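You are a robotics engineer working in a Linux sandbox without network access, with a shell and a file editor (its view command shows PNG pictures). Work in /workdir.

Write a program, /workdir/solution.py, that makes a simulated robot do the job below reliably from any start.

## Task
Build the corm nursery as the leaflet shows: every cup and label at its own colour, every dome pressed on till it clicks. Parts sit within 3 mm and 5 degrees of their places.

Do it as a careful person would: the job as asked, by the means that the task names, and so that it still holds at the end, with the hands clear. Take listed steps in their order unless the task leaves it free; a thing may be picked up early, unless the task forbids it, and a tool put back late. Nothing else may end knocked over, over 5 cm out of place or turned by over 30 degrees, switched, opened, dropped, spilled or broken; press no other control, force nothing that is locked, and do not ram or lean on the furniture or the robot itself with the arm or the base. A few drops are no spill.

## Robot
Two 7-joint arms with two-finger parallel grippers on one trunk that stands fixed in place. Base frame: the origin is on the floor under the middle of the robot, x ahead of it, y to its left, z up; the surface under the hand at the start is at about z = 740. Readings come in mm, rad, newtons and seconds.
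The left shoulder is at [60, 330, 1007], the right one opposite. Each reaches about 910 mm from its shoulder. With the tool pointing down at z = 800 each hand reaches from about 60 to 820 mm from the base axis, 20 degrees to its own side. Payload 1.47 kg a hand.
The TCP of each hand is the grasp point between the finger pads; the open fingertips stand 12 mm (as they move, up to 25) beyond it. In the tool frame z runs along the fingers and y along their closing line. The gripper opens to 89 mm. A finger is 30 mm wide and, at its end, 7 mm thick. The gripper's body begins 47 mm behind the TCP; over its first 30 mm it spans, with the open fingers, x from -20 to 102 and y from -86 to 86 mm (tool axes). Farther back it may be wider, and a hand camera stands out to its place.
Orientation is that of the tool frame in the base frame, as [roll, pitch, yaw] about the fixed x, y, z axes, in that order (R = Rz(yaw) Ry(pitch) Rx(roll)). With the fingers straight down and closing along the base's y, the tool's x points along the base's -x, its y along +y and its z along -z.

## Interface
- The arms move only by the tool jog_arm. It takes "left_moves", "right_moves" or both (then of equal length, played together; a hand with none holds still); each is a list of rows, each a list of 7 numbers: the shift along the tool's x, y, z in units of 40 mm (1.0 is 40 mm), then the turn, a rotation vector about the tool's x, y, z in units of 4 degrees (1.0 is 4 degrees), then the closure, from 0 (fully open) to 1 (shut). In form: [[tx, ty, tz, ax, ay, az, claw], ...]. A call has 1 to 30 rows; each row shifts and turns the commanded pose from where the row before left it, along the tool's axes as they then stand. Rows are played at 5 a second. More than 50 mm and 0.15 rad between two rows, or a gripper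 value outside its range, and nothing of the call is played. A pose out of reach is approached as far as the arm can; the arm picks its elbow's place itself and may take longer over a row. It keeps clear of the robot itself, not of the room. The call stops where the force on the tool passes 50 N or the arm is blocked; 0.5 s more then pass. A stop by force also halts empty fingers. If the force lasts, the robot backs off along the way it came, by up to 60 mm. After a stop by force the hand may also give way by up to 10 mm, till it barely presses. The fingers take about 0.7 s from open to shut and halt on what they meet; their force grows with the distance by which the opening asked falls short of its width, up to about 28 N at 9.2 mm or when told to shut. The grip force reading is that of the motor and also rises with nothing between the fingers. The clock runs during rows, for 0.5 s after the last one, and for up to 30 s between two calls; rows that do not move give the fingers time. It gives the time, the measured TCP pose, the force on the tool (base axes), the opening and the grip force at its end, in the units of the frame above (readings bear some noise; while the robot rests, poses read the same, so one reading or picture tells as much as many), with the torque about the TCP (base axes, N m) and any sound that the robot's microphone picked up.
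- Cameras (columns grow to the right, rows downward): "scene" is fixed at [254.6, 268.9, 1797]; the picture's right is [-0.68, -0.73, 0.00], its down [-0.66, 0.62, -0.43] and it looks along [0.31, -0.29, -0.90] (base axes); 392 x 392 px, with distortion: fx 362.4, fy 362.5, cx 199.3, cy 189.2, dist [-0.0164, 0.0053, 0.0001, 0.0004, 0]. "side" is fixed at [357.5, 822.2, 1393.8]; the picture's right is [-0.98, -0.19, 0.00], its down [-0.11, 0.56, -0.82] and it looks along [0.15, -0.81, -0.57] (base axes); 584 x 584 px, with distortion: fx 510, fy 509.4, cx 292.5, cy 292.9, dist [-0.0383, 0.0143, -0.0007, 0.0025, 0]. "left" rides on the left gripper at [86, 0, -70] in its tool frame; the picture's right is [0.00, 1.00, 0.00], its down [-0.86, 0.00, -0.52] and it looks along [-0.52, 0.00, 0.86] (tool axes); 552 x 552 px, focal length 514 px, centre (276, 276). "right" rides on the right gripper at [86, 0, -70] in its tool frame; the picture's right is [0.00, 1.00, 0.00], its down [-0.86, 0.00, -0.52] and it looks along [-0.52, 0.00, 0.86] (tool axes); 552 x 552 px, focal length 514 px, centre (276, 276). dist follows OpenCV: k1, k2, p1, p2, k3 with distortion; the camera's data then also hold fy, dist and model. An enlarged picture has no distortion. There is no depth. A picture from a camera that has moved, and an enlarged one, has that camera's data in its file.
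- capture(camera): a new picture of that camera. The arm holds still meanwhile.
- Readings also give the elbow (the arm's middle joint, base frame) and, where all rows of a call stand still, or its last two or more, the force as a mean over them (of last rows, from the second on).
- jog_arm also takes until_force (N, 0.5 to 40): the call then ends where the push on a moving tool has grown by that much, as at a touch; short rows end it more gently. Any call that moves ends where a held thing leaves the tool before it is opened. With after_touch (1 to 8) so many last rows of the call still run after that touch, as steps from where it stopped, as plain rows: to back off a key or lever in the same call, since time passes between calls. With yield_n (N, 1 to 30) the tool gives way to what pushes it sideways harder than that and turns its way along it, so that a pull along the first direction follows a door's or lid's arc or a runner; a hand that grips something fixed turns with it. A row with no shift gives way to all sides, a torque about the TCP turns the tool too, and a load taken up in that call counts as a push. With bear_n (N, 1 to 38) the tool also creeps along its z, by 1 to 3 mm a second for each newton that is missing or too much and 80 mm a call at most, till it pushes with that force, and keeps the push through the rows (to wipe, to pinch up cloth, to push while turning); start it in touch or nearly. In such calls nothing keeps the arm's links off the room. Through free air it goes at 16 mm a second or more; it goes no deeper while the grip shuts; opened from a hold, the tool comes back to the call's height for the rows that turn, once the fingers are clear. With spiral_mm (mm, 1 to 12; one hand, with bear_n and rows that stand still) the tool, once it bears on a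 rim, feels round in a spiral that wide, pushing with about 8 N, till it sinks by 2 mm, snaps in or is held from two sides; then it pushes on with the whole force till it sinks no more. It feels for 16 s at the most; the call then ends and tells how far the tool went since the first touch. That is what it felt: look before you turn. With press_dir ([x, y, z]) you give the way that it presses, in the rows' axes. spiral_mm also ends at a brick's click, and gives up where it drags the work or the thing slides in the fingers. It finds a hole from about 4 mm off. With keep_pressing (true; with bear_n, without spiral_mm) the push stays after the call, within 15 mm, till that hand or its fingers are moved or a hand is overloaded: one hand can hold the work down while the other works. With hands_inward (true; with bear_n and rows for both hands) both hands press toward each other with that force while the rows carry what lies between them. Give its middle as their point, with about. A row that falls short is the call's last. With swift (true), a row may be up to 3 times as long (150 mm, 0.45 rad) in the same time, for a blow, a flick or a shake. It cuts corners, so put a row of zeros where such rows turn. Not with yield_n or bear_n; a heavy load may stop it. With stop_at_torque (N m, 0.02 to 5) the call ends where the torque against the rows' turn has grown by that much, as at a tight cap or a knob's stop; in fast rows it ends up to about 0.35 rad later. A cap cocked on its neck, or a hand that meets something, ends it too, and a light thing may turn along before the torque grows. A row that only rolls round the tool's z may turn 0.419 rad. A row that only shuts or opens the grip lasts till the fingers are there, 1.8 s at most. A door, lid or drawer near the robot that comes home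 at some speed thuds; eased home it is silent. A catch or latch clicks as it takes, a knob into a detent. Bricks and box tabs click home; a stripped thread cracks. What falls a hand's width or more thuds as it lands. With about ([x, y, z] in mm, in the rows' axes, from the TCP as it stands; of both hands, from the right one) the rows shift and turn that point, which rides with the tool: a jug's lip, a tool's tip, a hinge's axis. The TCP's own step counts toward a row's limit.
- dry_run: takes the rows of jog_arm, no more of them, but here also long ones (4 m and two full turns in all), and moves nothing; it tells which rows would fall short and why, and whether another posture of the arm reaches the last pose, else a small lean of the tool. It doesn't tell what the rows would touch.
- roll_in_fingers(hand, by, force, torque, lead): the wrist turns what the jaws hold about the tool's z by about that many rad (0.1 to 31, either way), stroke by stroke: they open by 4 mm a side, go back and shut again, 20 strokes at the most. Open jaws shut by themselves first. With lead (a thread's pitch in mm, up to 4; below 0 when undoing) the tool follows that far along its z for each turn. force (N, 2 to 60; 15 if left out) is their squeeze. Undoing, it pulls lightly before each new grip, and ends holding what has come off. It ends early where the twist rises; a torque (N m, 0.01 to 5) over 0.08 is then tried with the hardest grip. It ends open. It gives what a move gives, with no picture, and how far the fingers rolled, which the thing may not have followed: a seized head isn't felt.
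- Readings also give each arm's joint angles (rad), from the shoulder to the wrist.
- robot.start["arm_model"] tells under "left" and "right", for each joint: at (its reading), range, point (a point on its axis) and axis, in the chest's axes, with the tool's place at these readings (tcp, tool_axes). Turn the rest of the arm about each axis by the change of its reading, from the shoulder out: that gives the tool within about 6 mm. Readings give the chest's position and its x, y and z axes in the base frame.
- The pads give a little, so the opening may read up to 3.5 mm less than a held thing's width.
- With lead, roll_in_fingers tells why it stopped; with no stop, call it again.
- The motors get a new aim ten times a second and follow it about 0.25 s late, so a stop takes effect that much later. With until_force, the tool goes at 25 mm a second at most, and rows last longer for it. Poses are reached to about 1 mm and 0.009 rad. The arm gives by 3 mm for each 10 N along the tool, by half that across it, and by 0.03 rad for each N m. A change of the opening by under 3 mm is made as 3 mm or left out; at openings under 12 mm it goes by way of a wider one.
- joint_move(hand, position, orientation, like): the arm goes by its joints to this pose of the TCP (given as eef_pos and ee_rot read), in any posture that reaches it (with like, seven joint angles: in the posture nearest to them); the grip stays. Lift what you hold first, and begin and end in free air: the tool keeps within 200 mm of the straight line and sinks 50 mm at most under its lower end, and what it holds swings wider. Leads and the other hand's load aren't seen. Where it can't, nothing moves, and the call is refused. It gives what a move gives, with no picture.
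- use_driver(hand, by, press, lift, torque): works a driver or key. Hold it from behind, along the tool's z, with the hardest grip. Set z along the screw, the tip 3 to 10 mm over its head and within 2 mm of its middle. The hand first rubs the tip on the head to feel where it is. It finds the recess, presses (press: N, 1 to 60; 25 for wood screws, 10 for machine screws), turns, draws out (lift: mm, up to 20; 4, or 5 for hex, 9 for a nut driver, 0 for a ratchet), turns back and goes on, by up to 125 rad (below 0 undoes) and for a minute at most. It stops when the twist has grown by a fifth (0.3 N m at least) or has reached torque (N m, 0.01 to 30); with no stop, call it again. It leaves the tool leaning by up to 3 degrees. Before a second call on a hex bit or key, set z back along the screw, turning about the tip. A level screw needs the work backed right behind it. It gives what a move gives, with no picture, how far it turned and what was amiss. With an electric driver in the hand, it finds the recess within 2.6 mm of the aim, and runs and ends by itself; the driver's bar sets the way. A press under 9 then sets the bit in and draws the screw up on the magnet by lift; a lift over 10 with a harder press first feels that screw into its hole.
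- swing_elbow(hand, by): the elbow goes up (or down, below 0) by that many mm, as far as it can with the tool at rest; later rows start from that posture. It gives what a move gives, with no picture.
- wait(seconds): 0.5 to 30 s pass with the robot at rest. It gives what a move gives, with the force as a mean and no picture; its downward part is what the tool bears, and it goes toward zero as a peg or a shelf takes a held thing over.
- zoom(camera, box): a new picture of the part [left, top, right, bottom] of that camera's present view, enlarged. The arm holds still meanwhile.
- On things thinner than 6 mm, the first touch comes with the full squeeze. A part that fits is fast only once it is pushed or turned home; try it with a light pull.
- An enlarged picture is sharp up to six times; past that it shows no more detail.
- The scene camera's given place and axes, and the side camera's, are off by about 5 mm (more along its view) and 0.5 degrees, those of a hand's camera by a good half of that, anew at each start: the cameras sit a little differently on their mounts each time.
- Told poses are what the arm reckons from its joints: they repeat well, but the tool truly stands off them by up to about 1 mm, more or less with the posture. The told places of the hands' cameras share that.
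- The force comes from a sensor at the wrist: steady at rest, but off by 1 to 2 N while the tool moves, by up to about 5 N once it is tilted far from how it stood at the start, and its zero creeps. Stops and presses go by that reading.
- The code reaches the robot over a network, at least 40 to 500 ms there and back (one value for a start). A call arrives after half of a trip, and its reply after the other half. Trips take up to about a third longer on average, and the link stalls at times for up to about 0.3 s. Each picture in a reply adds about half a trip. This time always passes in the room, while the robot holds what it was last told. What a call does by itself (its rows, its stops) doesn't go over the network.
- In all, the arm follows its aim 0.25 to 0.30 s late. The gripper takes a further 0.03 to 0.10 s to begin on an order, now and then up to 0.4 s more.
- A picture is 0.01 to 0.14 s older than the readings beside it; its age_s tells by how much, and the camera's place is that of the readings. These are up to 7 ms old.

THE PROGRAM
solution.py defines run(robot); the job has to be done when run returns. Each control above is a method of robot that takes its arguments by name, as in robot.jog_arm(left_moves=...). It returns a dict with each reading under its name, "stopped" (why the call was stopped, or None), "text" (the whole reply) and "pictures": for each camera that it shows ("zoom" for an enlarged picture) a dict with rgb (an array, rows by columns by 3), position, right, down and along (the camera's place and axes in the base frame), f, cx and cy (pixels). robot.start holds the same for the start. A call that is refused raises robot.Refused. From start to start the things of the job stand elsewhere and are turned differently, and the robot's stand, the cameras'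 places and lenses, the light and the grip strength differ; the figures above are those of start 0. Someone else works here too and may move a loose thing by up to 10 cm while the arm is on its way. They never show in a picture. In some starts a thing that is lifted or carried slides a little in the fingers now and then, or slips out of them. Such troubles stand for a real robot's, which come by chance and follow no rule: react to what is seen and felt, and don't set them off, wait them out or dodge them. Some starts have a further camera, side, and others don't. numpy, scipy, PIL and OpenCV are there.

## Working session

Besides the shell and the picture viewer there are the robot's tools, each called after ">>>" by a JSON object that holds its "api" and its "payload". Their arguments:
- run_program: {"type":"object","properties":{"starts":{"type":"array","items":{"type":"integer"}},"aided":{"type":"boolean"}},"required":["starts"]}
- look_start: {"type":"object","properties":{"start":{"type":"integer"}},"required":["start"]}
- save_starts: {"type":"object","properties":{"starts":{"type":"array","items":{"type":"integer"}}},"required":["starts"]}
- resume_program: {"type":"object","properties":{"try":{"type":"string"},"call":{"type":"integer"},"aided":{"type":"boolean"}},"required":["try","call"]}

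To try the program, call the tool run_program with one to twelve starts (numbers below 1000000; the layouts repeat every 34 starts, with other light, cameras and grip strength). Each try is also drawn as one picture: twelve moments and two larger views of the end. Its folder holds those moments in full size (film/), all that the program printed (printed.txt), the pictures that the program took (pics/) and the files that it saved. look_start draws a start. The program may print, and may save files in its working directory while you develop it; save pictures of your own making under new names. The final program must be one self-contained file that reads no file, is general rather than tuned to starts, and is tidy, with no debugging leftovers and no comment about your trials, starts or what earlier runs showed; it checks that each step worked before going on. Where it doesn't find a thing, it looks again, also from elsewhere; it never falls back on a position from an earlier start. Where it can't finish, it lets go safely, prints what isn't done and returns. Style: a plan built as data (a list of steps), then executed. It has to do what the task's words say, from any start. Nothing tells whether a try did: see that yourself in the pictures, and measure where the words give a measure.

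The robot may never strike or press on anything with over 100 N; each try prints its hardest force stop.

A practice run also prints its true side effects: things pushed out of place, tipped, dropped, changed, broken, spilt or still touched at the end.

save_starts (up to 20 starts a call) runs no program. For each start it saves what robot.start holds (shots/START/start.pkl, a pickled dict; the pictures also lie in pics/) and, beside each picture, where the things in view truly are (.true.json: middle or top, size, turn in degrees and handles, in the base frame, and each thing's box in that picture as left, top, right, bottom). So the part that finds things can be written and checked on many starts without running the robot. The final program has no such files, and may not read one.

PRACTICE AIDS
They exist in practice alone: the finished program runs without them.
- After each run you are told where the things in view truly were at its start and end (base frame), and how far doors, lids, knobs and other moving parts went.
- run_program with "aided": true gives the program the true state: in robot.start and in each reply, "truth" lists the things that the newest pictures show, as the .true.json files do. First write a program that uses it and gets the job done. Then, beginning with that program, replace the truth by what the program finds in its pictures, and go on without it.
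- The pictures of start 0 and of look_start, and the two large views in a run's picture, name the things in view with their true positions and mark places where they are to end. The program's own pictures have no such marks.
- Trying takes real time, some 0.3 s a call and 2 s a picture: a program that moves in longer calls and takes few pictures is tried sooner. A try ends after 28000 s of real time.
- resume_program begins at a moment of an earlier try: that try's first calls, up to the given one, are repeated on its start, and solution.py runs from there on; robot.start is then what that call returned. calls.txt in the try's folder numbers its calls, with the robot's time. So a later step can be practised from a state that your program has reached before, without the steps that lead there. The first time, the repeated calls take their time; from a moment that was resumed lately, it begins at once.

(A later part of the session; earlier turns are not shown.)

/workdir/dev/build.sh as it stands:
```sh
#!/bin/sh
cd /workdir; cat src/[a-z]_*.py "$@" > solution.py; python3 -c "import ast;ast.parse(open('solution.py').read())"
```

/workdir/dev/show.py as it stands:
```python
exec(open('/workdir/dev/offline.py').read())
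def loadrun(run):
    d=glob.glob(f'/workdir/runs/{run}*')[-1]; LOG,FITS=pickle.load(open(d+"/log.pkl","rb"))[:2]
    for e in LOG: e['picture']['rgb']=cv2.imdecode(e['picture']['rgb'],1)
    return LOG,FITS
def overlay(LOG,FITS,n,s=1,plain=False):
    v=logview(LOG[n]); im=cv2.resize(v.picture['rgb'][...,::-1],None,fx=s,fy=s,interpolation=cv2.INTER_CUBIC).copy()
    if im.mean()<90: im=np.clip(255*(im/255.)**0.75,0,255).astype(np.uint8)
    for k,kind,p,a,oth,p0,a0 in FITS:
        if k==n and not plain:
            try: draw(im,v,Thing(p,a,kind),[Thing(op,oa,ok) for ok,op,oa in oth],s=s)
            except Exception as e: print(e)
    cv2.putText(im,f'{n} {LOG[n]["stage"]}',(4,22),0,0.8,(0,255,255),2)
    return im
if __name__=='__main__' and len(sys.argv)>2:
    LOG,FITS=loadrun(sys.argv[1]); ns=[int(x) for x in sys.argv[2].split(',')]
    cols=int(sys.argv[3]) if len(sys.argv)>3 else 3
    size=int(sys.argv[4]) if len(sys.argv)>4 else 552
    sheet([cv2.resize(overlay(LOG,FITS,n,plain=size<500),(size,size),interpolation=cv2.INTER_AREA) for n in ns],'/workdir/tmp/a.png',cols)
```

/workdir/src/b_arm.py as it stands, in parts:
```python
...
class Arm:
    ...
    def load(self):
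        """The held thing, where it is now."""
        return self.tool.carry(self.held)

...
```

```bash
cd /workdir; cat src/f_room.py; cat dev/t28.py
```

```text
# ---------------------------------------------------------------- room for the hand


@dataclass(frozen=True)
class Hold:
    """How a part is held."""
    width: float         # between the pads
    low: float           # of the fingertips' lowest corner, over the part's foot
    sides: tuple         # of the part on which the camera may be
    release: float       # by which the fingers open to let it go
    centre: float = 0.0  # of the grip, along the part's x
    gap: float = 18.0    # by which the fingers are open as they come down
    aside: float = 0.0   # by which the pads are off the part's middle

    def pose(self, side, tilt):
        """The tool's pose in the part's frame."""
        axes, slant = tool_axes(side, tilt), np.sin(np.radians(tilt))
        tips = vec(self.centre, 0, self.low) + turn(UP, side) @ vec(9 * slant + self.aside, 0, 15 * abs(slant))
        return Pose(tips - tip_depth(self.width) * axes[:, 2], axes)


ALL_ROUND = tuple(range(0, 360, 10))
FITTING_HOLDS = {
    "leg": Hold(16, 13, ALL_ROUND, 14),
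    "deck": Hold(20, 8, (90, 270), 16, HANDLE),
    "cup": Hold(50, 29.5, ALL_ROUND, 8),
    "dome": Hold(16, 44, ALL_ROUND, 18),
    "label": Hold(3, 58, (0, 180), 14),
}
RIGHTING_HOLDS = {
    "leg": [Hold(16, low, ALL_ROUND, 14) for low in (3, 11)],
    "cup": [Hold(50, low, ALL_ROUND, 14) for low in (20, 28)],
    "dome": [Hold(50, low, ALL_ROUND, 14) for low in (-4, 3, 12)],
    "label": [Hold(44, low, (90, 270), 10) for low in (42, 50, 58)],
}
GRIP_STRETCH = {"leg": (6, 25), "cup": (31, 37), "dome": (6, 21), "label": (56, 72)}
FITTING_TILTS, RIGHTING_TILTS = (0, 8, 14, 20, 26, 32, 40), tuple(range(-60, 181, 10))
DECK_EDGES = ((123, 0, 0), (-123, 0, 180), (-95, 58, 90), (-95, -58, -90))  # x, y and the way off the deck
TIPPING_LEAN = {"leg": 10, "deck": 10, "cup": 20, "dome": 25}


def shifting_holds(part):
    """Holds, each with its tilts and its extra cost, for a part that is only to be moved or stood up."""
    if part.lean > 45 and part.kind in RIGHTING_HOLDS:
        return [(replace(hold, gap=gap), RIGHTING_TILTS, cost)
                for hold in RIGHTING_HOLDS[part.kind] for gap, cost in ((18, 0), (8, 3))]
    return [(replace(FITTING_HOLDS[part.kind], gap=gap, aside=aside), (-20, -10, *FITTING_TILTS), cost)
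            for gap, aside, cost in ((18, 0, 0), (8, 0, 3), (8, -9, 5), (8, 9, 5))]


def hand_points(*openings):
    """Points on the hand's skin in the tool's frame, with the fingers at each of the openings."""
    boxes = [((-25, -50, -60), (25, 50, -47), 17), ((-40, -50, -150), (40, 50, -75), 25),
             ((75, -15, -98), (108, 15, -65), 15), ((-57, -20, -118), (-40, 20, -80), 20),
             ((-55, -55, -260), (55, 55, -150), 37)]
    for opening in openings:
        y, tip = opening / 2, tip_depth(opening)
        finger = [((-15, y, tip - 40), (15, y + 7, tip), 8), ((-10, y + 7, tip - 38), (10, y + 14, tip - 9), 10),
                  ((-10, y + 7, tip - 52), (10, y + 19, tip - 38), 14), ((-8, y + 19, tip - 66), (8, y + 30, tip - 53), 16),
                  ((-8, y + 30, tip - 85), (8, y + 42, tip - 66), 19)]
        boxes += finger + [((a[0], -b[1], a[2]), (b[0], -a[1], b[2]), gap) for a, b, gap in finger]
    return np.vstack([box_points(*box) for box in boxes])


class Relief:
    """A map of heights, to tell how far points lie under them."""

    def __init__(self, heights):
        self.maps = {0: heights.astype(np.float32)}

    @classmethod
    def of_things(cls, things):
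        heights = np.full(MAP_SHAPE, TABLE)
        for thing in things:
            for cloud in corners(thing):
                cells = np.round(16 * (cloud[:, 1::-1] - MAP_CORNER[::-1]) / MAP_CELL).astype(np.int32)
                inside = cv2.fillConvexPoly(np.zeros(MAP_SHAPE, np.uint8), cv2.convexHull(cells), 1, shift=4) > 0
                heights[inside] = np.maximum(heights[inside], cloud[:, 2].max())
        return cls(heights)

    @classmethod
    def of_clutter(cls, cells):
        """Unknown things are taken to be the taller the wider they are."""
        inward = MAP_CELL * cv2.distanceTransform(cells, cv2.DIST_L2, 3)
        return cls(TABLE + np.minimum(np.minimum(8 * inward, 60 + 2 * inward), 260))

    @classmethod
    def of_points(cls, points):
        heights = np.zeros(MAP_SHAPE)
        np.maximum.at(heights, map_cells(points), points[:, 2])
        return cls(heights)

    def widened(self, margin):
        if margin not in self.maps:
            self.maps[margin] = cv2.dilate(self.maps[0], (np.hypot(*stencil(margin)) <= margin + 0.5).astype(np.uint8))
        return self.maps[margin]

    def overlap(self, points, margin):
        """How far the points must rise to clear all that lies within the margin of them."""
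        return float((self.widened(margin)[map_cells(points)] - points[:, 2]).max())


def pose_cost(arm, pose, points, relief, clutter):
    """How awkward it is to bring the hand straight down to this pose; infinite where it can't be done."""
    points = pose.point(points)
    if pose.lean < 100 or relief.overlap(points, 0) > -1.0 or arm.crowding(points, 26) > -15.0:
        return np.inf
    strain = max(arm.strain(pose), arm.strain(pose.moved(UP * 90), 6.0))
    if strain == np.inf:
        return np.inf
    tight = sum(cost * (relief.overlap(points, margin) > -1.0) for margin, cost in ((2, 20), (4, 6), (8, 2), (14, 0.7)))
    crowded = sum(cost * np.clip(clutter.overlap(points, margin) / 20, 0, 3) for margin, cost in ((0, 10), (12, 3), (26, 1)))
    crowded += np.clip(arm.crowding(points, 60) + 40, 0, 80) / 12
    snagged = sum(20 * (apart(pose, snag) < 30 and np.trace(pose.axes.T @ snag.axes) > 2.5) for snag in arm.snags)
    return tight + crowded + snagged + strain + (wrap(pose.yaw) / 120) ** 2


def steadying_poses(deck):
    """Poses that bring the shut fingertips onto a free part of the deck's edge, with the hand leaning away from it."""
    for (x, y, outward), aside, lean, side in product(DECK_EDGES, (-40, -20, 0, 20, 40), (40, 50), (-90, 90)):
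        frame = turn(UP, deck.yaw + outward + aside) @ turn((0, 1, 0), lean)
        yield Pose(deck.point((x, y, DECK_PLATE)) + frame @ vec(-7, 0, tip_depth(0)), frame @ tool_axes(side, 0))


def bite(pose, thing, hold):
    """How far within the pads' rim the fingers take a lying part's axis."""
    x, _, z = pose.local(thing.point(np.outer(np.linspace(*GRIP_STRETCH[thing.kind], 9), UP))).T
    return np.minimum(15 - np.abs(x), tip_depth(hold.width) - z).max() + 4.0 * (thing.kind == "label")


def best_grip(arm, thing, hold, tilt, gap, relief, clutter):
    """The cost and the tool's pose, in the thing's frame, of the best way to have the hand on it at this tilt."""
    points, best = hand_points(hold.width, hold.width + gap), (np.inf, None)
    for side in hold.sides:
        pose, cost = thing.carry(hold.pose(side, tilt)), 0.0
        if abs(pose.axes[2, 1]) > 0.6:
            continue
        if thing.lean > 45 and thing.kind in GRIP_STRETCH:
            pose = pose.moved(UP * max(relief.overlap(pose.point(points), 0) + 1.2, 0.0))
            depth = bite(pose, thing, hold)
            cost = max(8 - depth, 0) if depth > 3 else np.inf
        cost += pose_cost(arm, pose, points, relief, clutter) + 10 * abs(pose.axes[2, 1])
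        if cost < best[0]:
            best = cost, thing.relate(pose)
    return best
exec(open('/workdir/dev/replay.py').read())
from scipy.spatial import cKDTree
for n in map(int,sys.argv[1:]):
    T={}
    for f in glob.glob(f'/workdir/shots/{n}/pics/*.true.json'):
        for t in json.load(open(f))['things']: T[(t['name'],*t['centre'])]=t
    T=list(T.values()); out=[]
    for flip in (0,180):
        b=Builder(R,build_plan()); L,Rt=b.arms
        t=next(t for t in T if t['name']=='nursery base'); b.base=Thing(vec(*t['centre'][:2],740),turn(UP,t['yaw']+flip),'base')
        labs=[Thing(vec(*t['centre'][:2],748),turn(UP,t['yaw']),'label',t['name'].split()[0]) for t in T if 'name label' in t['name']]
        b.stand=Thing(vec(*(labs[0].place+labs[1].place)[:2]/2,740),labs[0].axes,'stand')
        dome=[Thing(vec(*t['centre'][:2],740),kind='dome') for t in T if t['name']=='clear dome'][0]
        b.loose=labs+[dome]; b.done=b.plan[:12]; s=''
        for kind,helper in (('dome',L),('label',Rt)):
            t0=time.time(); pose=b.best_post(helper,kind)
            if not pose: s+=' NO POST'; continue
            helper.tool=pose; cloud=pose.point(hand_points(0)); helper.post=Relief.of_points(cloud); helper.mate.post=None
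            tip=b.base.local(pose.point((0,0,24)))
            costs=[];ds=[]
            for step in [x for x in b.plan if x.kind==kind]:
                w=b.choose_way(step)
                if not w or not w.put or w.arm is helper: costs.append(99); ds.append(0)
                else:
                    costs.append(w.cost); ds.append(cKDTree(cloud).query(b.seat(step).carry(w.put).point(hand_points(w.hold.width,89)))[0].min())
                b.done.append(step)
                if kind=='label' and w: b.loose.remove(w.part)
            if kind=='dome': b.loose.remove(dome)
            s+=f' {kind[0]}({tip[0]:.0f},{tip[1]:.0f} l{180-pose.lean:.0f} h{heading(-pose.axes[:,2]):.0f} s{helper.strain(pose):.1f}) c{max(costs):.0f} d{min(ds):.0f}'
        out.append(s)
    print(n,f'{b.base.place[0]:.0f},{b.base.place[1]:.0f},{b.base.yaw:.0f}',' |'.join(out),flush=True)
```

```bash
cd /workdir; sed -n 283,368p src/g_job.py
```

```text
class Builder(Table):
    """Does the steps of the plan."""

    def ways(self, part, hold, tilts):
        relief = Relief.of_things(self.things(but=part))
        for arm, tilt in product(self.arms, tilts):
            if arm.mate.post and arm.sign * (arm.mate.tool.place[1] - part.place[1]) > 0:
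                continue
            cost, pick = best_grip(arm, part, hold, tilt, hold.gap, relief, self.clutter)
            if pick:
                cost += 3 * arm.shortfalls + 6 * bool(arm.post) - arm.sign * part.place[1] / 1000
                yield tilt, Way(cost, arm, part, hold, pick)

    def candidates(self, step):
        """The loose parts that suit the step; one that has strayed comes before the others."""
        parts = [part for part in self.loose if part.sort == (step.kind, step.colour)]
        return [part for part in parts if part.stray][:1] or parts

    def best_slot(self, arm, label, hold, tilt):
        """The cost, the grip and the place in the stand's frame of the best free slot for the label."""
        relief, labels = Relief.of_things(self.things(but=label)), [part for part in self.loose if part.kind == "label"]
        slots = [Thing(vec(*slot), kind="label", colour=label.colour) for slot in STAND_SLOTS]
        return min(((*best_grip(arm, self.stand.carry(slot), hold, tilt, hold.release, relief, self.clutter), slot)
                    for slot in slots if all(apart(self.stand.carry(slot), other) > 10 for other in labels)),
                   key=lambda option: option[0], default=(np.inf, None, None))

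    def righting_cost(self, way, tilt):
        """How hard it will be to stand up a part that is held at this tilt."""
        if way.part.kind == "label":
            return min(self.best_slot(way.arm, way.part, way.hold, tilt)[0], 30)
        most = TIPPING_LEAN[way.part.kind]
        tool = Pose(np.zeros(3), tool_axes(0, tilt - np.clip(tilt, -most, most)))
        foot = tool.carry(way.part.carry(way.pick).relate(way.part)).lowest
        grounded = tool.point(hand_points(way.hold.width))[:, 2].min() < foot + 1.0
        return 30.0 if grounded or tool.lean < 112 else (tilt / 60) ** 2

    def choose_way(self, step):
        """The best way of a part to its seat or, failing that, to a better place on the table."""
        parts, seat, hold = self.candidates(step), self.seat(step), FITTING_HOLDS[step.kind]
        relief = Relief.of_things(self.things(but=parts[0] if len(parts) == 1 else None))
        puts = {(arm, tilt): best_grip(arm, seat, hold, tilt, hold.release, relief, self.clutter)
                for arm in self.arms for tilt in FITTING_TILTS}
        ways = [replace(way, cost=way.cost + puts[way.arm, tilt][0] + tilt / 12, put=puts[way.arm, tilt][1])
                for part in parts if part.lean < 45 for tilt, way in self.ways(part, hold, FITTING_TILTS)]
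        if min((way.cost for way in ways), default=np.inf) > DETOUR_COST:
            ways += [replace(way, cost=way.cost + DETOUR_COST + extra + self.righting_cost(way, tilt))
                     for part in parts for other, tilts, extra in shifting_holds(part)
                     for tilt, way in self.ways(part, other, tilts)]
        return min((way for way in ways if way.cost < np.inf), key=lambda way: way.cost, default=None)

    def look_closely(self, view, part):
        fit = locate([view], part, 8, 4 * (part.kind in ("deck", "label") or part.lean > 45), self.neighbours(part))
        if fit.match < (0.7 if part.kind == "deck" else 0.4) or not (part.stray or likeness(view, fit) > 0.3):
            raise Trouble(f"the {part.kind} isn't where it was")
        return fit

    def pick(self, way):
        arm, hold, kind = way.arm, way.hold, way.part.kind
        self.use(arm, helped=True)
        arm.claw, self.doubted = 0.0, way.part
        part = self.look_closely(self.hover(arm, way.part.carry(way.pick), 45), way.part)
        pose = part.carry(way.pick)
        arm.claw = 1 - (hold.width + hold.gap) / FULL_OPENING
        height = arm.aim.place[2] - pose.place[2]
        arm.move(pose.moved(UP * height))
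        grazing = Relief.of_things(self.things(but=way.part)).overlap(pose.point(hand_points(hold.width)), 0) > -2.0
        touched = arm.lower(height - 8 * grazing, 5.0, 5.0) or grazing and arm.lower(14, 1.5, 3.0)
        if touched and arm.tool.place[2] - pose.place[2] > 3.0:
            raise Trouble(f"the hand met something on its way to the {kind}")
        arm.set_opening(0)
        if not arm.grips(hold.width):
            raise Trouble(f"the fingers didn't close on the {kind}")
        self.loose.remove(way.part)
        held = arm.tool.relate(part)
        arm.held = held.moved((0, -held.point((hold.centre, 0, hold.low))[1], 0))
        arm.hold, arm.origin, self.doubted = hold, part, None

    def measure_load(self, view, arm):
        """Finds how the part sits in the fingers; it may have slid."""
        if not arm.grips(arm.hold.width):
            raise Trouble(f"the {arm.held.kind} slipped out of the fingers")
        load, frame, pivot = arm.load, arm.tool.axes, arm.tool.point((0, 0, tip_depth(arm.hold.width) - 7))
        play = (2, 0.5, 2, 0.7, 1.5, 1.0 * (load.kind == "deck"))
        guesses = load, sweep([view], load, (9, 0, 9, 0, 12, 0), frame=frame, pivot=pivot)
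        kept, slid = (settle([view], guess, play, frame=frame, pivot=pivot) for guess in guesses)
        arm.held = arm.tool.relate(slid if slid.match > kept.match + 0.12 else kept)
```

```bash
cd /workdir; cat src/c_shapes.py; cat dev/debug.py dev/replay.py dev/ed.py
```

```text
# ---------------------------------------------------------------- the parts' shapes
# A shape is a list of solids and marks. Its origin is the middle of the part's foot.


def circle(centre, radius, gap):
    count = max(12, int(2 * np.pi * radius / gap))
    a = np.arange(count) * 2 * np.pi / count
    return (centre + radius * np.c_[np.cos(a), np.sin(a), 0 * a]), np.c_[-np.sin(a), np.cos(a), 0 * a]


def line(start, end, gap):
    count = max(3, int(np.linalg.norm(end - start) / gap))
    share = (np.arange(count)[:, None] + 1.0) / (count + 1)
    return start + share * (end - start), np.tile(unit(end - start), (count, 1))


def box_points(low, high, gap):
    steps = [np.linspace(a, b, int(np.ceil((b - a) / gap)) + 1) for a, b in zip(low, high)]
    points = np.stack(np.meshgrid(*steps), -1).reshape(-1, 3)
    return points[((points == low) | (points == high)).any(1)]


class Lathe:
    """A solid of revolution from (radius, height) corners; rims names those that show as circles."""

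    def __init__(self, corners, rims, at=(0, 0, 0), opaque=True):
        self.corners, self.rims, self.at, self.opaque = np.array(corners, float), rims, vec(*at), opaque

    def skin(self):
        return np.vstack([circle(self.at + UP * height, radius, 6.0)[0] for radius, height in self.corners])

    def edges(self, eye, gap):
        found = [circle(self.at + UP * self.corners[i, 1], self.corners[i, 0], gap) for i in self.rims]
        eye = eye - self.at
        slopes = np.diff(self.corners, axis=0)
        for i in set(range(1, len(slopes))) - set(self.rims):
            points, tangents = circle(UP * self.corners[i, 1], self.corners[i, 0], gap)
            outward, height = (np.cross(tangents, UP) * (eye - points)).sum(1), eye[2] - self.corners[i, 1]
            below, above = (dz * outward - dr * height > 0 for dr, dz in slopes[i - 1:i + 1])
            found.append((self.at + points[below != above], tangents[below != above]))
        for (r0, z0), (r1, z1) in zip(self.corners, self.corners[1:]):
            if z1 - z0 < 2.0:
                continue
            cosine = (r0 + (r1 - r0) / (z1 - z0) * (eye[2] - z0)) / max(np.hypot(*eye[:2]), 1e-6)
            for sign in (-1, 1) if abs(cosine) < 0.9 else ():
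                a = np.arctan2(eye[1], eye[0]) + sign * np.arccos(cosine)
                out = vec(np.cos(a), np.sin(a), 0)
                found.append(line(self.at + r0 * out + z0 * UP, self.at + r1 * out + z1 * UP, gap))
        return found

    def hides(self, points, eye):
        hidden = np.zeros(len(points), bool)
        if not self.opaque:
            return hidden
        start, way = points - self.at, unit(eye - points)
        radii, heights = self.corners.T
        middle = UP * heights.mean() - start
        nearest = (middle * way).sum(1)
        size = np.hypot(radii.max(), np.abs(heights - heights.mean()).max())
        near = np.flatnonzero(np.linalg.norm(middle - nearest[:, None] * way, axis=1) < size)
        steps = np.maximum(nearest[near, None] - size, 0.6) + np.linspace(0, 2 * size, 50)
        probe = start[near, None] + steps[..., None] * way[near, None]
        radius = np.interp(probe[..., 2], heights + 1e-6 * np.arange(len(heights)), radii, left=0, right=0)
        hidden[near] = (np.hypot(probe[..., 0], probe[..., 1]) < radius - 0.15).any(1)
        return hidden


class Block:
    """A box between two corners."""

    def __init__(self, low, high, shows=True):
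        self.low, self.high, self.shows = np.minimum(vec(*low), high), np.maximum(vec(*low), high), shows

    def skin(self):
        return box_points(self.low, self.high, 14.0)

    def edges(self, eye, gap):
        found = []
        for axis in range(3) if self.shows else ():
            for first, second in ((0, 0), (0, 1), (1, 0), (1, 1)):
                start = np.where(np.roll([0, first, second], axis), self.high, self.low)
                end = start.copy()
                end[axis] = self.high[axis]
                found.append(line(start, end, gap))
        return found

    def hides(self, points, eye):
        way = eye - points + 1e-9
        a, b = (self.low + 0.05 - points) / way, (self.high - 0.05 - points) / way
        enter, leave = np.minimum(a, b).max(1), np.maximum(a, b).min(1)
        return (enter < leave) & (leave > 0) & (enter < 1)


class Marks:
    """Circles (x, y, z, radius) and rectangles (x, y, z, half length, half width, corner) on level faces."""

    def __init__(self, circles=(), rectangles=()):
        self.circles, self.rectangles = circles, rectangles

    def skin(self):
        return np.zeros((0, 3))

    def edges(self, eye, gap):
        found = [circle(vec(x, y, z), radius, gap) for x, y, z, radius in self.circles]
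        for x, y, z, a, b, corner in self.rectangles:
            for s in (-1, 1):
                found.append(line(vec(x - a + corner, y + s * b, z), vec(x + a - corner, y + s * b, z), gap))
                found.append(line(vec(x + s * a, y - b + corner, z), vec(x + s * a, y + b - corner, z), gap))
        return found

    def hides(self, points, eye):
        return np.zeros(len(points), bool)


PEGS = [(x, y) for x in (-121.0, 121.0) for y in (-54.0, 54.0)]
RINGS = {"white": [(x, -36.0) for x in (-50.0, 20.0, 90.0)], "purple": [(x, 36.0) for x in (-50.0, 20.0, 90.0)]}
SOCKETS = {"white": (-103.0, -27.5), "purple": (-103.0, 27.5)}
STAND_SLOTS = [(0.0, y, 8.0) for y in (-30.0, 30.0)]
HANDLE = -15.0
BASE_FLOOR, LEG_SHOULDER, DECK_PLATE, CUP_FLANGE, CUP_STEP = 6.0, 31.0, 4.0, 28.0, 41.0

SHAPES = {
    "base": [Marks(rectangles=[(0, 0, 15.5, 142.2, 75.2, 13), (0, 0, 15.5, 139, 72, 11), (0, 0, 1, 141.6, 74.6, 13)]),
             Block((-141.5, -74.5, 0), (141.5, 74.5, 5.9), shows=False),
             *[Lathe([(4, 6), (4, 18.3), (2.3, 20)], (0, 1, 2), (x, y, 0)) for x, y in PEGS]],
    "leg": [Lathe([(8, 0), (8, 31), (3.8, 31), (3.8, 37.5), (1.9, 40)], (0, 1, 2, 3, 4))],
    "deck": [Marks([(x, y, 4, r) for row in RINGS.values() for x, y in row for r in (22.2, 28.5)]
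                   + [(x, y, 4, 4.4) for x, y in PEGS],
                   [(0, 0, 4, 132, 66, 0)] + [(x, y, 24, a, b, 0) for x, y in SOCKETS.values()
                                              for a, b in ((9.5, 5), (7.8, 3.3))]),
             Block((-132, -66, 0), (132, 66, 4), shows=False),
             Block((HANDLE - 10, -5, 4), (HANDLE + 10, 5, 28), shows=False),
             *[Block((x - 9.5, y - 5, 4), (x + 9.5, y + 5, 24), shows=False) for x, y in SOCKETS.values()]],
    "cup": [Lathe([(17, 0), (20.3, 27), (25, 27), (25, 41), (22, 41), (22, 47.5), (20.7, 49), (19.5, 49)],
                  (0, 2, 3, 5, 7))],
    "dome": [Lathe([(7.9, 43), (7.9, 53.5), (7, 55)], (0, 2)),
             Lathe([(25, 0), (25, 27), (24.2, 32.7), (21.8, 37.6), (18.2, 40.9), (14, 42)], (0,), opaque=False)],
    "label": [Block((-6, -1.5, 0), (6, 1.5, 50)), Block((-22, -1.5, 50), (22, 1.5, 78))],
    "stand": [Marks(rectangles=[(0, 0, 7.5, 18, 50, 3)]),
              *[Block((-9.5, y - 5, 8), (9.5, y + 5, 28), shows=False) for _, y, _ in STAND_SLOTS]],
}
SHAPES["peg"] = [Lathe([(4, 0), (4, 12.3), (2.3, 14)], (0, 1, 2))]
SHAPES["frame"] = SHAPES["base"][:2] + [Lathe(SHAPES["leg"][0].corners, (0, 1, 2, 3, 4), (x, y, BASE_FLOOR))
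                                        for x, y in PEGS]

# Room that each part takes: (x, y, half length, half width, rounding, height).
ROOM = {
    "base": [(0, 0, 142, 75, 0, 6), *[(0, y, 140, 0, 2, 16) for y in (-73, 73)],
             *[(x, 0, 0, 73, 2, 16) for x in (-140, 140)], *[(x, y, 0, 0, 4, 20) for x, y in PEGS]],
    "leg": [(0, 0, 0, 0, 8, 40)],
    "deck": [(0, 0, 132, 66, 0, 4), (HANDLE, 0, 10, 5, 0, 28), *[(x, y, 9.5, 5, 0, 24) for x, y in SOCKETS.values()]],
    "cup": [(0, 0, 0, 0, 25, 49), (0, 0, 0, 0, 18, 72)],
    "dome": [(0, 0, 0, 0, 25, 42), (0, 0, 0, 0, 8, 56)],
    "label": [(0, 0, 22, 2, 0, 78)],
    "stand": [(0, 0, 18, 50, 0, 8), *[(0, y, 9.5, 5, 0, 30) for y in (-30, 30)]],
}


@dataclass(eq=False)
class Thing(Pose):
    kind: str = None
    colour: str = None
    match: float = 0.0
    stray: bool = False

    @property
    def shape(self):
        return SHAPES[self.kind]

    @property
    def sort(self):
        return self.kind, self.colour

    @property
    def skin(self):
        """Points all over the thing."""
        return self.point(np.vstack([solid.skin() for solid in self.shape]))

    @property
    def lowest(self):
        return self.skin[:, 2].min()


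@dataclass(eq=False)
class Fingers(Thing):
    opening: float = FULL_OPENING

    @property
    def shape(self):
        inner, tip = self.opening / 2 - 1.0, tip_depth(self.opening)
        return [Block((-17, s * inner, tip - 55), (17, s * (inner + 20), tip + 3), shows=False) for s in (-1, 1)]



# ================================================================ development aids
import pickle, time, traceback
np.set_printoptions(precision=2, suppress=True, linewidth=200)
LOG, FITS = [], []
_file = open('dbg.txt', 'w')
def dbg(*a):
    print(*a, file=_file, flush=True)
def P(p): return f'({p.place[0]:.1f} {p.place[1]:.1f} {p.place[2]:.1f} yaw {p.yaw:.1f} lean {p.lean if isinstance(p,Thing) else 180-p.lean:.1f})'
def Q(arm): return '['+' '.join(f'{q:.1f}' for q in arm.reply[arm.side+'_joint angles'])+']'
def look(self):
    r = self.robot.capture(camera=self.side); picture = r['pictures'][self.side]
    v = View(picture, Fingers(self.tool.place, self.tool.axes, opening=self.opening), self.mount_error); v.n = len(LOG)
    h = self.held
    LOG.append(dict(side=self.side, picture={**picture, 'rgb': cv2.imencode('.png', picture['rgb'])[1]}, tool=(self.tool.place, self.tool.axes), opening=self.opening, err=self.mount_error,
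                    truth=r.get('truth'), held=h and (h.place, h.axes, h.kind, h.colour), stage=STAGE[-1]))
    if STAGE[-1] != 'scan' or v.n % 4 == 0 or self.wound_up: dbg(f'  look {v.n} {self.side} {P(self.tool)} q{Q(self)}')
    return v
Arm.look = look
STAGE = ['']
_jog = Arm.jog
def jog(self, poses, **o):
    s = _jog(self, poses, **o); r = self.reply
    extra = [l for l in r['text'].split('\n') if l and not l.startswith(('left_', 'right_', 'chest', 't:', 'left joints allow', 'right joints allow', 'truth', 'stops so far'))]
    extra = ['touch' if 'changed by as much' in e else e[:220] for e in extra]
    if o or extra or len(poses) == 3 and poses[0] is poses[2] or np.linalg.norm(self.tool.place-self.aim.place) > 4:
        dbg(f"    t{r['t']:.0f} {len(poses)}r {' '.join(f'{k[:4]}{v}' for k,v in o.items() if k!='press_dir')} {P(self.tool)} off {(self.tool.place-poses[-1].place).round(1)} F {r[self.side+'_force']} op {self.opening} {extra or ''}{Q(self) if extra and extra!=['touch'] else ''}")
    return s
Arm.jog = jog
_settle = settle
QUIET = [False]
def note(views, thing, f, others, frame=np.eye(3)):
    sw = np.degrees(Rotation.from_matrix(f.axes @ thing.axes.T).as_rotvec()) @ frame
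    dbg(f'    fit v{views[0].n}{"+" if len(views)>1 else ""} {thing.kind} {P(f)} d {((f.place-thing.place)@frame).round(1)} r {sw.round(1)} m {f.match:.2f}')
    for view in views: FITS.append((view.n, f.kind, f.place, f.axes, [(o.kind, o.place, o.axes) for o in others], thing.place, thing.axes))
def settle(views, thing, play, others=(), frame=np.eye(3), pivot=None):
    f = _settle(views, thing, play, others, frame, pivot)
    if not QUIET[0]: note(views, thing, f, others, frame)
    return f
_find_pose = find_pose
def find_pose(views, rough, others):
    was = QUIET[0]; QUIET[0] = True; t0 = time.process_time()
    f = _find_pose(views, rough, others); QUIET[0] = was
    dbg(f'   pose from {rough.place.round()} {time.process_time()-t0:.0f}s'); note(views, rough, f, others)
    return f
STATES = []
def _wrap(name, quiet=False, after=None, say=True):
    old = getattr(Builder, name)
    def new(self, *a, **k):
        was = QUIET[0]; QUIET[0] = quiet; STAGE.append(name)
        if say: dbg(f'{name} {[x.name if isinstance(x, Step) else x for x in a if isinstance(x, (Step, str))] or ""}')
        if name in ('search', 'choose_way'):
            T = lambda t: (t.place, t.axes, t.kind, t.colour, t.match, t.stray)
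            STATES.append((name, len(LOG), [x for x in a if not isinstance(x, Step)], [self.plan.index(s) for s in self.done], T(self.base), T(self.stand), [T(t) for t in self.loose], [v.n for v in self.views]))
        try: r = old(self, *a, **k)
        except Trouble as e:
            if not getattr(e, 'told', 0): dbg(f'!! {name}: {e}'); e.told = 1
            raise
        finally: QUIET[0] = was; STAGE.pop()
        if after: after(self, r)
        return r
    setattr(Builder, name, new)
_wrap('scan', True)
_wrap('measure_mounts', True, lambda b, r: dbg([a.mount_error for a in b.arms]))
_wrap('take_stock', True, lambda b, r: dbg('; '.join(f'{t.kind}{(t.colour or "")[:1]} {t.place[0]:.0f},{t.place[1]:.0f} {t.match:.2f}' for t in (b.base, b.stand, *b.loose))))
_wrap('choose_way', False, lambda b, w: dbg(f'  {w.arm.side} cost {w.cost:.1f} {P(w.part)} pick {P(w.part.carry(w.pick))} {"direct" if w.put else f"DETOUR rel {180-w.pick.lean:.0f} low {w.hold.low} gap {w.hold.gap} aside {w.hold.aside}"}' if w else '  NO WAY'))
_wrap('hints', False, lambda b, r: dbg('   hints', [(*h.place.round().astype(int).tolist(), round(h.match, 2)) for h in r[:3]]), False)
_wrap('holds', False, lambda b, r: r or dbg('    DOES NOT HOLD'), False)
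_wrap('steady', False, lambda b, r: dbg('   steadies', [(a.side, P(a.tool), Q(a)) for a in b.arms if a.post]))
for _n in ('pick', 'put', 'set_down', 'inspect', 'search', 'empty_hands', 'drag'): _wrap(_n)
_posture = Arm.take_posture
def take_posture(self, pose):
    q, w = Q(self), self.wound_up; ok = _posture(self, pose)
    if w or not ok or self.wound_up or self.reply['stopped']: dbg(f'posture {self.side} {q} -> {Q(self)} {ok} {self.reply["stopped"]}')
    return ok
Arm.take_posture = take_posture
_run = run
def run(robot):
    try: _run(robot)
    except Exception:
        dbg(traceback.format_exc()); print(traceback.format_exc()[-250:])
    import resource; dbg('peak MB', resource.getrusage(0).ru_maxrss / 1e3, 'cpu', time.process_time())
    pickle.dump((LOG, FITS), open('log.pkl', 'wb')); pickle.dump(STATES, open('states.pkl', 'wb'))
exec(open('/workdir/dev/show.py').read().split("if __name__")[0])
class R: start=pickle.load(open('/workdir/shots/0/start.pkl','rb'))
def restore(run,name,k=0):
    LOG,FITS=loadrun(run); d=glob.glob(f'/workdir/runs/{run}*')[-1]
    st=[s for s in pickle.load(open(d+'/states.pkl','rb')) if s[0]==name]
    if k is None: return [(s[1],s[2]) for s in st]
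    _,n,args,done,base,stand,loose,vn=st[k][:8]
    b=Builder(R,build_plan()); b.done=[b.plan[i] for i in done]
    T=lambda t:Thing(*t)
    b.base,b.stand,b.loose=T(base),T(stand),[T(t) for t in loose]
    b.tints={a:wood_tint([logview(LOG[i]) for i in vn if LOG[i]['side']==a.side]) for a in b.arms}
    def V(i):
        v=logview(LOG[i]); sort_colours(v,b.tints[b.arms[LOG[i]['side']=='right']]); v.n=i; return v
    b.views=[V(i) for i in vn]; b.V=V; b.n=n; b.args=args; b.LOG=LOG
    b.backdrops=[find_backdrop(V(i),b.things()) for i in range(8)]
    b.clutter=Relief.of_clutter(find_clutter(b.views,b.things()))
    return b
def P(p): return f'({p.place[0]:.1f} {p.place[1]:.1f} {p.place[2]:.1f} yaw {p.yaw:.1f} lean {p.lean if isinstance(p,Thing) else 180-p.lean:.1f})'
def sub(path, old, new):
    s=open(path).read(); assert s.count(old)==1, (path, s.count(old), old[:60]); open(path,'w').write(s.replace(old,new))
def between(path, a, b, new):
    s=open(path).read(); i=s.index(a); j=s.index(b,i) if b else len(s); open(path,'w').write(s[:i]+new+s[j:])
A,B,C,D,E,F,G=[f'/workdir/src/{n}.py' for n in 'a_head b_arm c_shapes d_vision e_find f_room g_job'.split()]
```

```bash
cd /workdir; dev/build.sh dev/debug.py; time python3 dev/t28.py 0 1 2 3 4 5 6 7 8 9
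```

```text
0 390,-61,177  d(-119,-0 l50 h177 s2.1) c1 d65 l(120,3 l50 h-43 s0.2) c1 d129 | d(-119,3 l40 h37 s0.2) c7 d24 l(118,2 l40 h157 s0.9) c0 d177
1 514,64,-16  d(-96,-54 l50 h94 s1.2) c99 d0 l(118,0 l40 h164 s0.7) c1 d185 | d(-96,54 l50 h54 s0.3) c99 d0 l(119,3 l40 h-56 s0.2) c1 d113
2 426,-103,-6  d(-92,-55 l50 h44 s0.3) c7 d26 l(119,3 l40 h134 s0.5) c0 d165 | d(-119,1 l50 h-166 s0.9) c1 d61 l(120,3 l50 h-46 s0.2) c0 d129
3 425,-10,-94  d(119,-0 l50 h86 s1.6) c99 d0 l(-119,1 l50 h-74 s0.9) c99 d0 | d(-119,0 l50 h86 s1.6) c2 d51 l(119,-1 l50 h-74 s0.9) c1 d139
4 520,-10,91  d(-119,-1 l50 h71 s0.6) c2 d59 l(119,-1 l50 h-69 s0.5) c1 d139 | d(119,0 l50 h91 s1.5) c99 d0 l(-119,-0 l50 h-89 s1.2) c99 d0
5 594,-54,93  d(-119,-0 l50 h93 s1.5) c2 d55 l(119,0 l50 h-87 s0.7) c1 d148 | d(119,0 l50 h93 s1.5) c7 d26 l(-119,-0 l50 h-87 s0.7) c99 d0
6 603,106,90  d(-119,-1 l50 h70 s0.3) c4 d60 l(119,-1 l50 h-70 s0.5) c1 d139 | d(119,0 l50 h90 s0.6) c99 d0 l(-119,1 l50 h-70 s0.5) c99 d0
7 602,3,91  d(-119,-0 l50 h91 s1.1) c3 d51 l(119,-1 l50 h-69 s0.4) c1 d139 | d(119,0 l50 h91 s1.1) c99 d0 l(-119,-0 l50 h-89 s1.0) c99 d0
8 550,0,90  d(-119,-1 l50 h70 s0.5) c3 d49 l(120,-3 l50 h-50 s0.2) c1 d129 | d(119,0 l50 h90 s1.2) c99 d0 l(-119,1 l50 h-70 s0.5) c99 d0
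9 441,-21,-18  d(-96,-54 l50 h92 s2.0) c99 d0 l(118,0 l40 h162 s0.8) c1 d185 | d(-96,54 l50 h52 s0.5) c99 d0 l(119,3 l40 h-58 s0.2) c1 d113
real	1m36.290s
user	1m34.769s
sys	0m0.436s
```

```bash
cd /workdir; cat dev/probe_head.py | head -50; ls dev runs | tr '\n' ' '; grep -n "MAP_CELL\b.*=\|MAP_SHAPE.*=\|def map_cells" -A2 src/*.py | head -20; python3 - <<'E'
import pickle,numpy as np
s=pickle.load(open('shots/0/start.pkl','rb'))
print(s['text'][:3000] if 'text' in s else s.keys())
E
```

```text
class Bang(Exception): pass
Z = [0]*6
class P:
    def __init__(s, robot): s.robot = robot; s.claw = 1.0
    def go(s, tag, rows, say=False, **o):
        r = s.robot.jog_arm(right_moves=[[x/40, y/40, z/40, 0, 0, 0, s.claw] for x, y, z in rows], **o); s.r = r
        h = [l for l in r['text'].splitlines() if l.startswith('heard')]
        if h or say: print(tag, r['t'], r['right_eef_pos'], r['right_force'], r['right_opening'], h, (r['stopped'] or '')[:60])
        if any('pop' in x or 'thud' in x for x in h): raise Bang
        return r
    def z(s, tag, zs, say=False, **o): return s.go(tag, [(0, 0, z) for z in zs], say, **o)
    def truth(s):
        r = s.robot.capture(camera='scene')
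        print([(t['name'][:6], t['centre'], t['tilt'], t['yaw']) for t in r['truth'] if 'cup' in t['name']])
def run(robot):
    p = P(robot)
    try: test(p)
    except Bang: pass
    print('end', p.r['t'])
import numpy as np
from scipy.spatial.transform import Rotation
def steady(p, contact):
    robot = p.robot
    R = Rotation.from_euler('x', -45, degrees=True).as_matrix() @ np.diag([1., -1, -1])
    at = np.array(contact) + (0, 12.2, 22.1)
    def say(t, r): print(t, r['t'], r['left_eef_pos'], r['left_force'], r['left_joint angles'], [l[:150] for l in r['text'].splitlines() if l.startswith(('heard', 'left hand'))], (r['stopped'] or '')[:60])
    robot.jog_arm(left_moves=[Z + [1.0]] * 3)
    say('over', robot.joint_move(hand='left', position=(at + (0, 100, 200)).tolist(), orientation=Rotation.from_matrix(R).as_euler('xyz').tolist(), like=[0, .3, 0, 1.5, 0, 1.2, 0]))
    row = lambda v: [*(np.array(v) @ R / 40).tolist(), 0, 0, 0, 1.0]
    say('near', robot.jog_arm(left_moves=[row((0, -10, -19))] * 10 + [row((0, 0, 0))] * 3))
    say('touch', robot.jog_arm(left_moves=[row((0, 0, -2))] * 10, until_force=2.5))
    say('bear', robot.jog_arm(left_moves=[row((0, 0, 0))] * 8, bear_n=4, keep_pressing=True, press_dir=(np.array([0, 0, -1.]) @ R).tolist()))
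dev: after.sh build.sh debug.py drops.py ed.py edge0.py grid.py lib0.py m1.py m2.py offline.py post.py probe_head.py reach.py replay.py sheet.py show.py stats.py t1.py t10.py t11.py t12.py t13.py t14.py t15.py t16.py t17.py t18.py t19.py t2.py t20.py t21.py t22.py t23.py t24.py t25.py t26.py t27.py t28.py t3.py t4.py t5.py t6.py t7.py t8.py t9.py t_survey.py  runs: 003_start8 004_start8 005_start8 006_start8 007_start8 008_start8 009_start8 010_start34 010_start36 011_start39 011_start40 011_start59 011_start61 012_start61 013_start35 013_start50 013_start58 013_start60 013_start61 013_start63 014_start8 015_start41 015_start42 015_start8 016_start43 016_start44 016_start45 016_start46 016_start47 016_start48 017_start43 017_start44 017_start45 018_start44 018_start45 018_start49 019_start44 019_start45 019_start49 019_start51 020_start52 020_start53 020_start54 020_start55 021_start52 021_start53 021_start54 021_start55 022_start55 023_start55 024_start55 025_start64 025_start65 025_start66 025_start67 025_start68 025_start69 025_start70 025_start71 026_start64 027_start67 028_start67 029_start67 030_start67 src/e_find.py:4:MAP_CORNER, MAP_CELL, MAP_SHAPE = vec(170, -660), 2.0, (400, 660)
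src/e_find.py-5-WOOD_TINT = vec(-0.26, -0.27)
src/e_find.py-6-COLOURS = ("wood", "green", "purple", "white")
--
src/e_find.py:30:def map_cells(points):
src/e_find.py-31-    """The rows and the columns of the map's cells under the points."""
src/e_find.py-32-    return tuple(np.clip(np.round((points[..., :2] - MAP_CORNER) / MAP_CELL).astype(int), 0, np.array(MAP_SHAPE) - 1).T)
--
src/e_find.py:65:    return [MAP_CORNER + MAP_CELL * cell for cell in sorted(cells, key=lambda c: -score[tuple(c)])[:14]]
src/e_find.py-66-
src/e_find.py-67-
--
src/f_room.py:79:                inside = cv2.fillConvexPoly(np.zeros(MAP_SHAPE, np.uint8), cv2.convexHull(cells), 1, shift=4) > 0
src/f_room.py-80-                heights[inside] = np.maximum(heights[inside], cloud[:, 2].max())
src/f_room.py-81-        return cls(heights)
t: 0.0
left_eef_pos: [443.5, 132.4, 1064.2]
left_ee_rot: [-3.14, 0.002, 3.142]
left_force: [0.0, 0.0, 0.0]
left_torque: [0.0, 0.0, 0.0]
left_opening: 88.8
left_finger_force: 0.1
left_joint angles: [1.061, -0.192, -0.529, 1.937, -0.098, 1.37, -2.581]
left_elbow: [77.0, 353.1, 1303.2]
right_eef_pos: [492.7, -251.5, 986.5]
right_ee_rot: [3.141, 0.0, -3.141]
right_force: [0.0, 0.0, 0.0]
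right_torque: [0.0, 0.0, 0.0]
right_opening: 88.8
right_finger_force: 0.2
right_joint angles: [1.393, -0.276, -1.117, 2.1, -0.267, 1.178, -2.747]
right_elbow: [96.0, -395.3, 1295.0]
chest position: [-0.0, 0.1, 1007.1]
chest axes: [[1.0, 0.0004, 0.0], [-0.0004, 1.0, 0.0], [0.0, 0.0, 1.0]]
```

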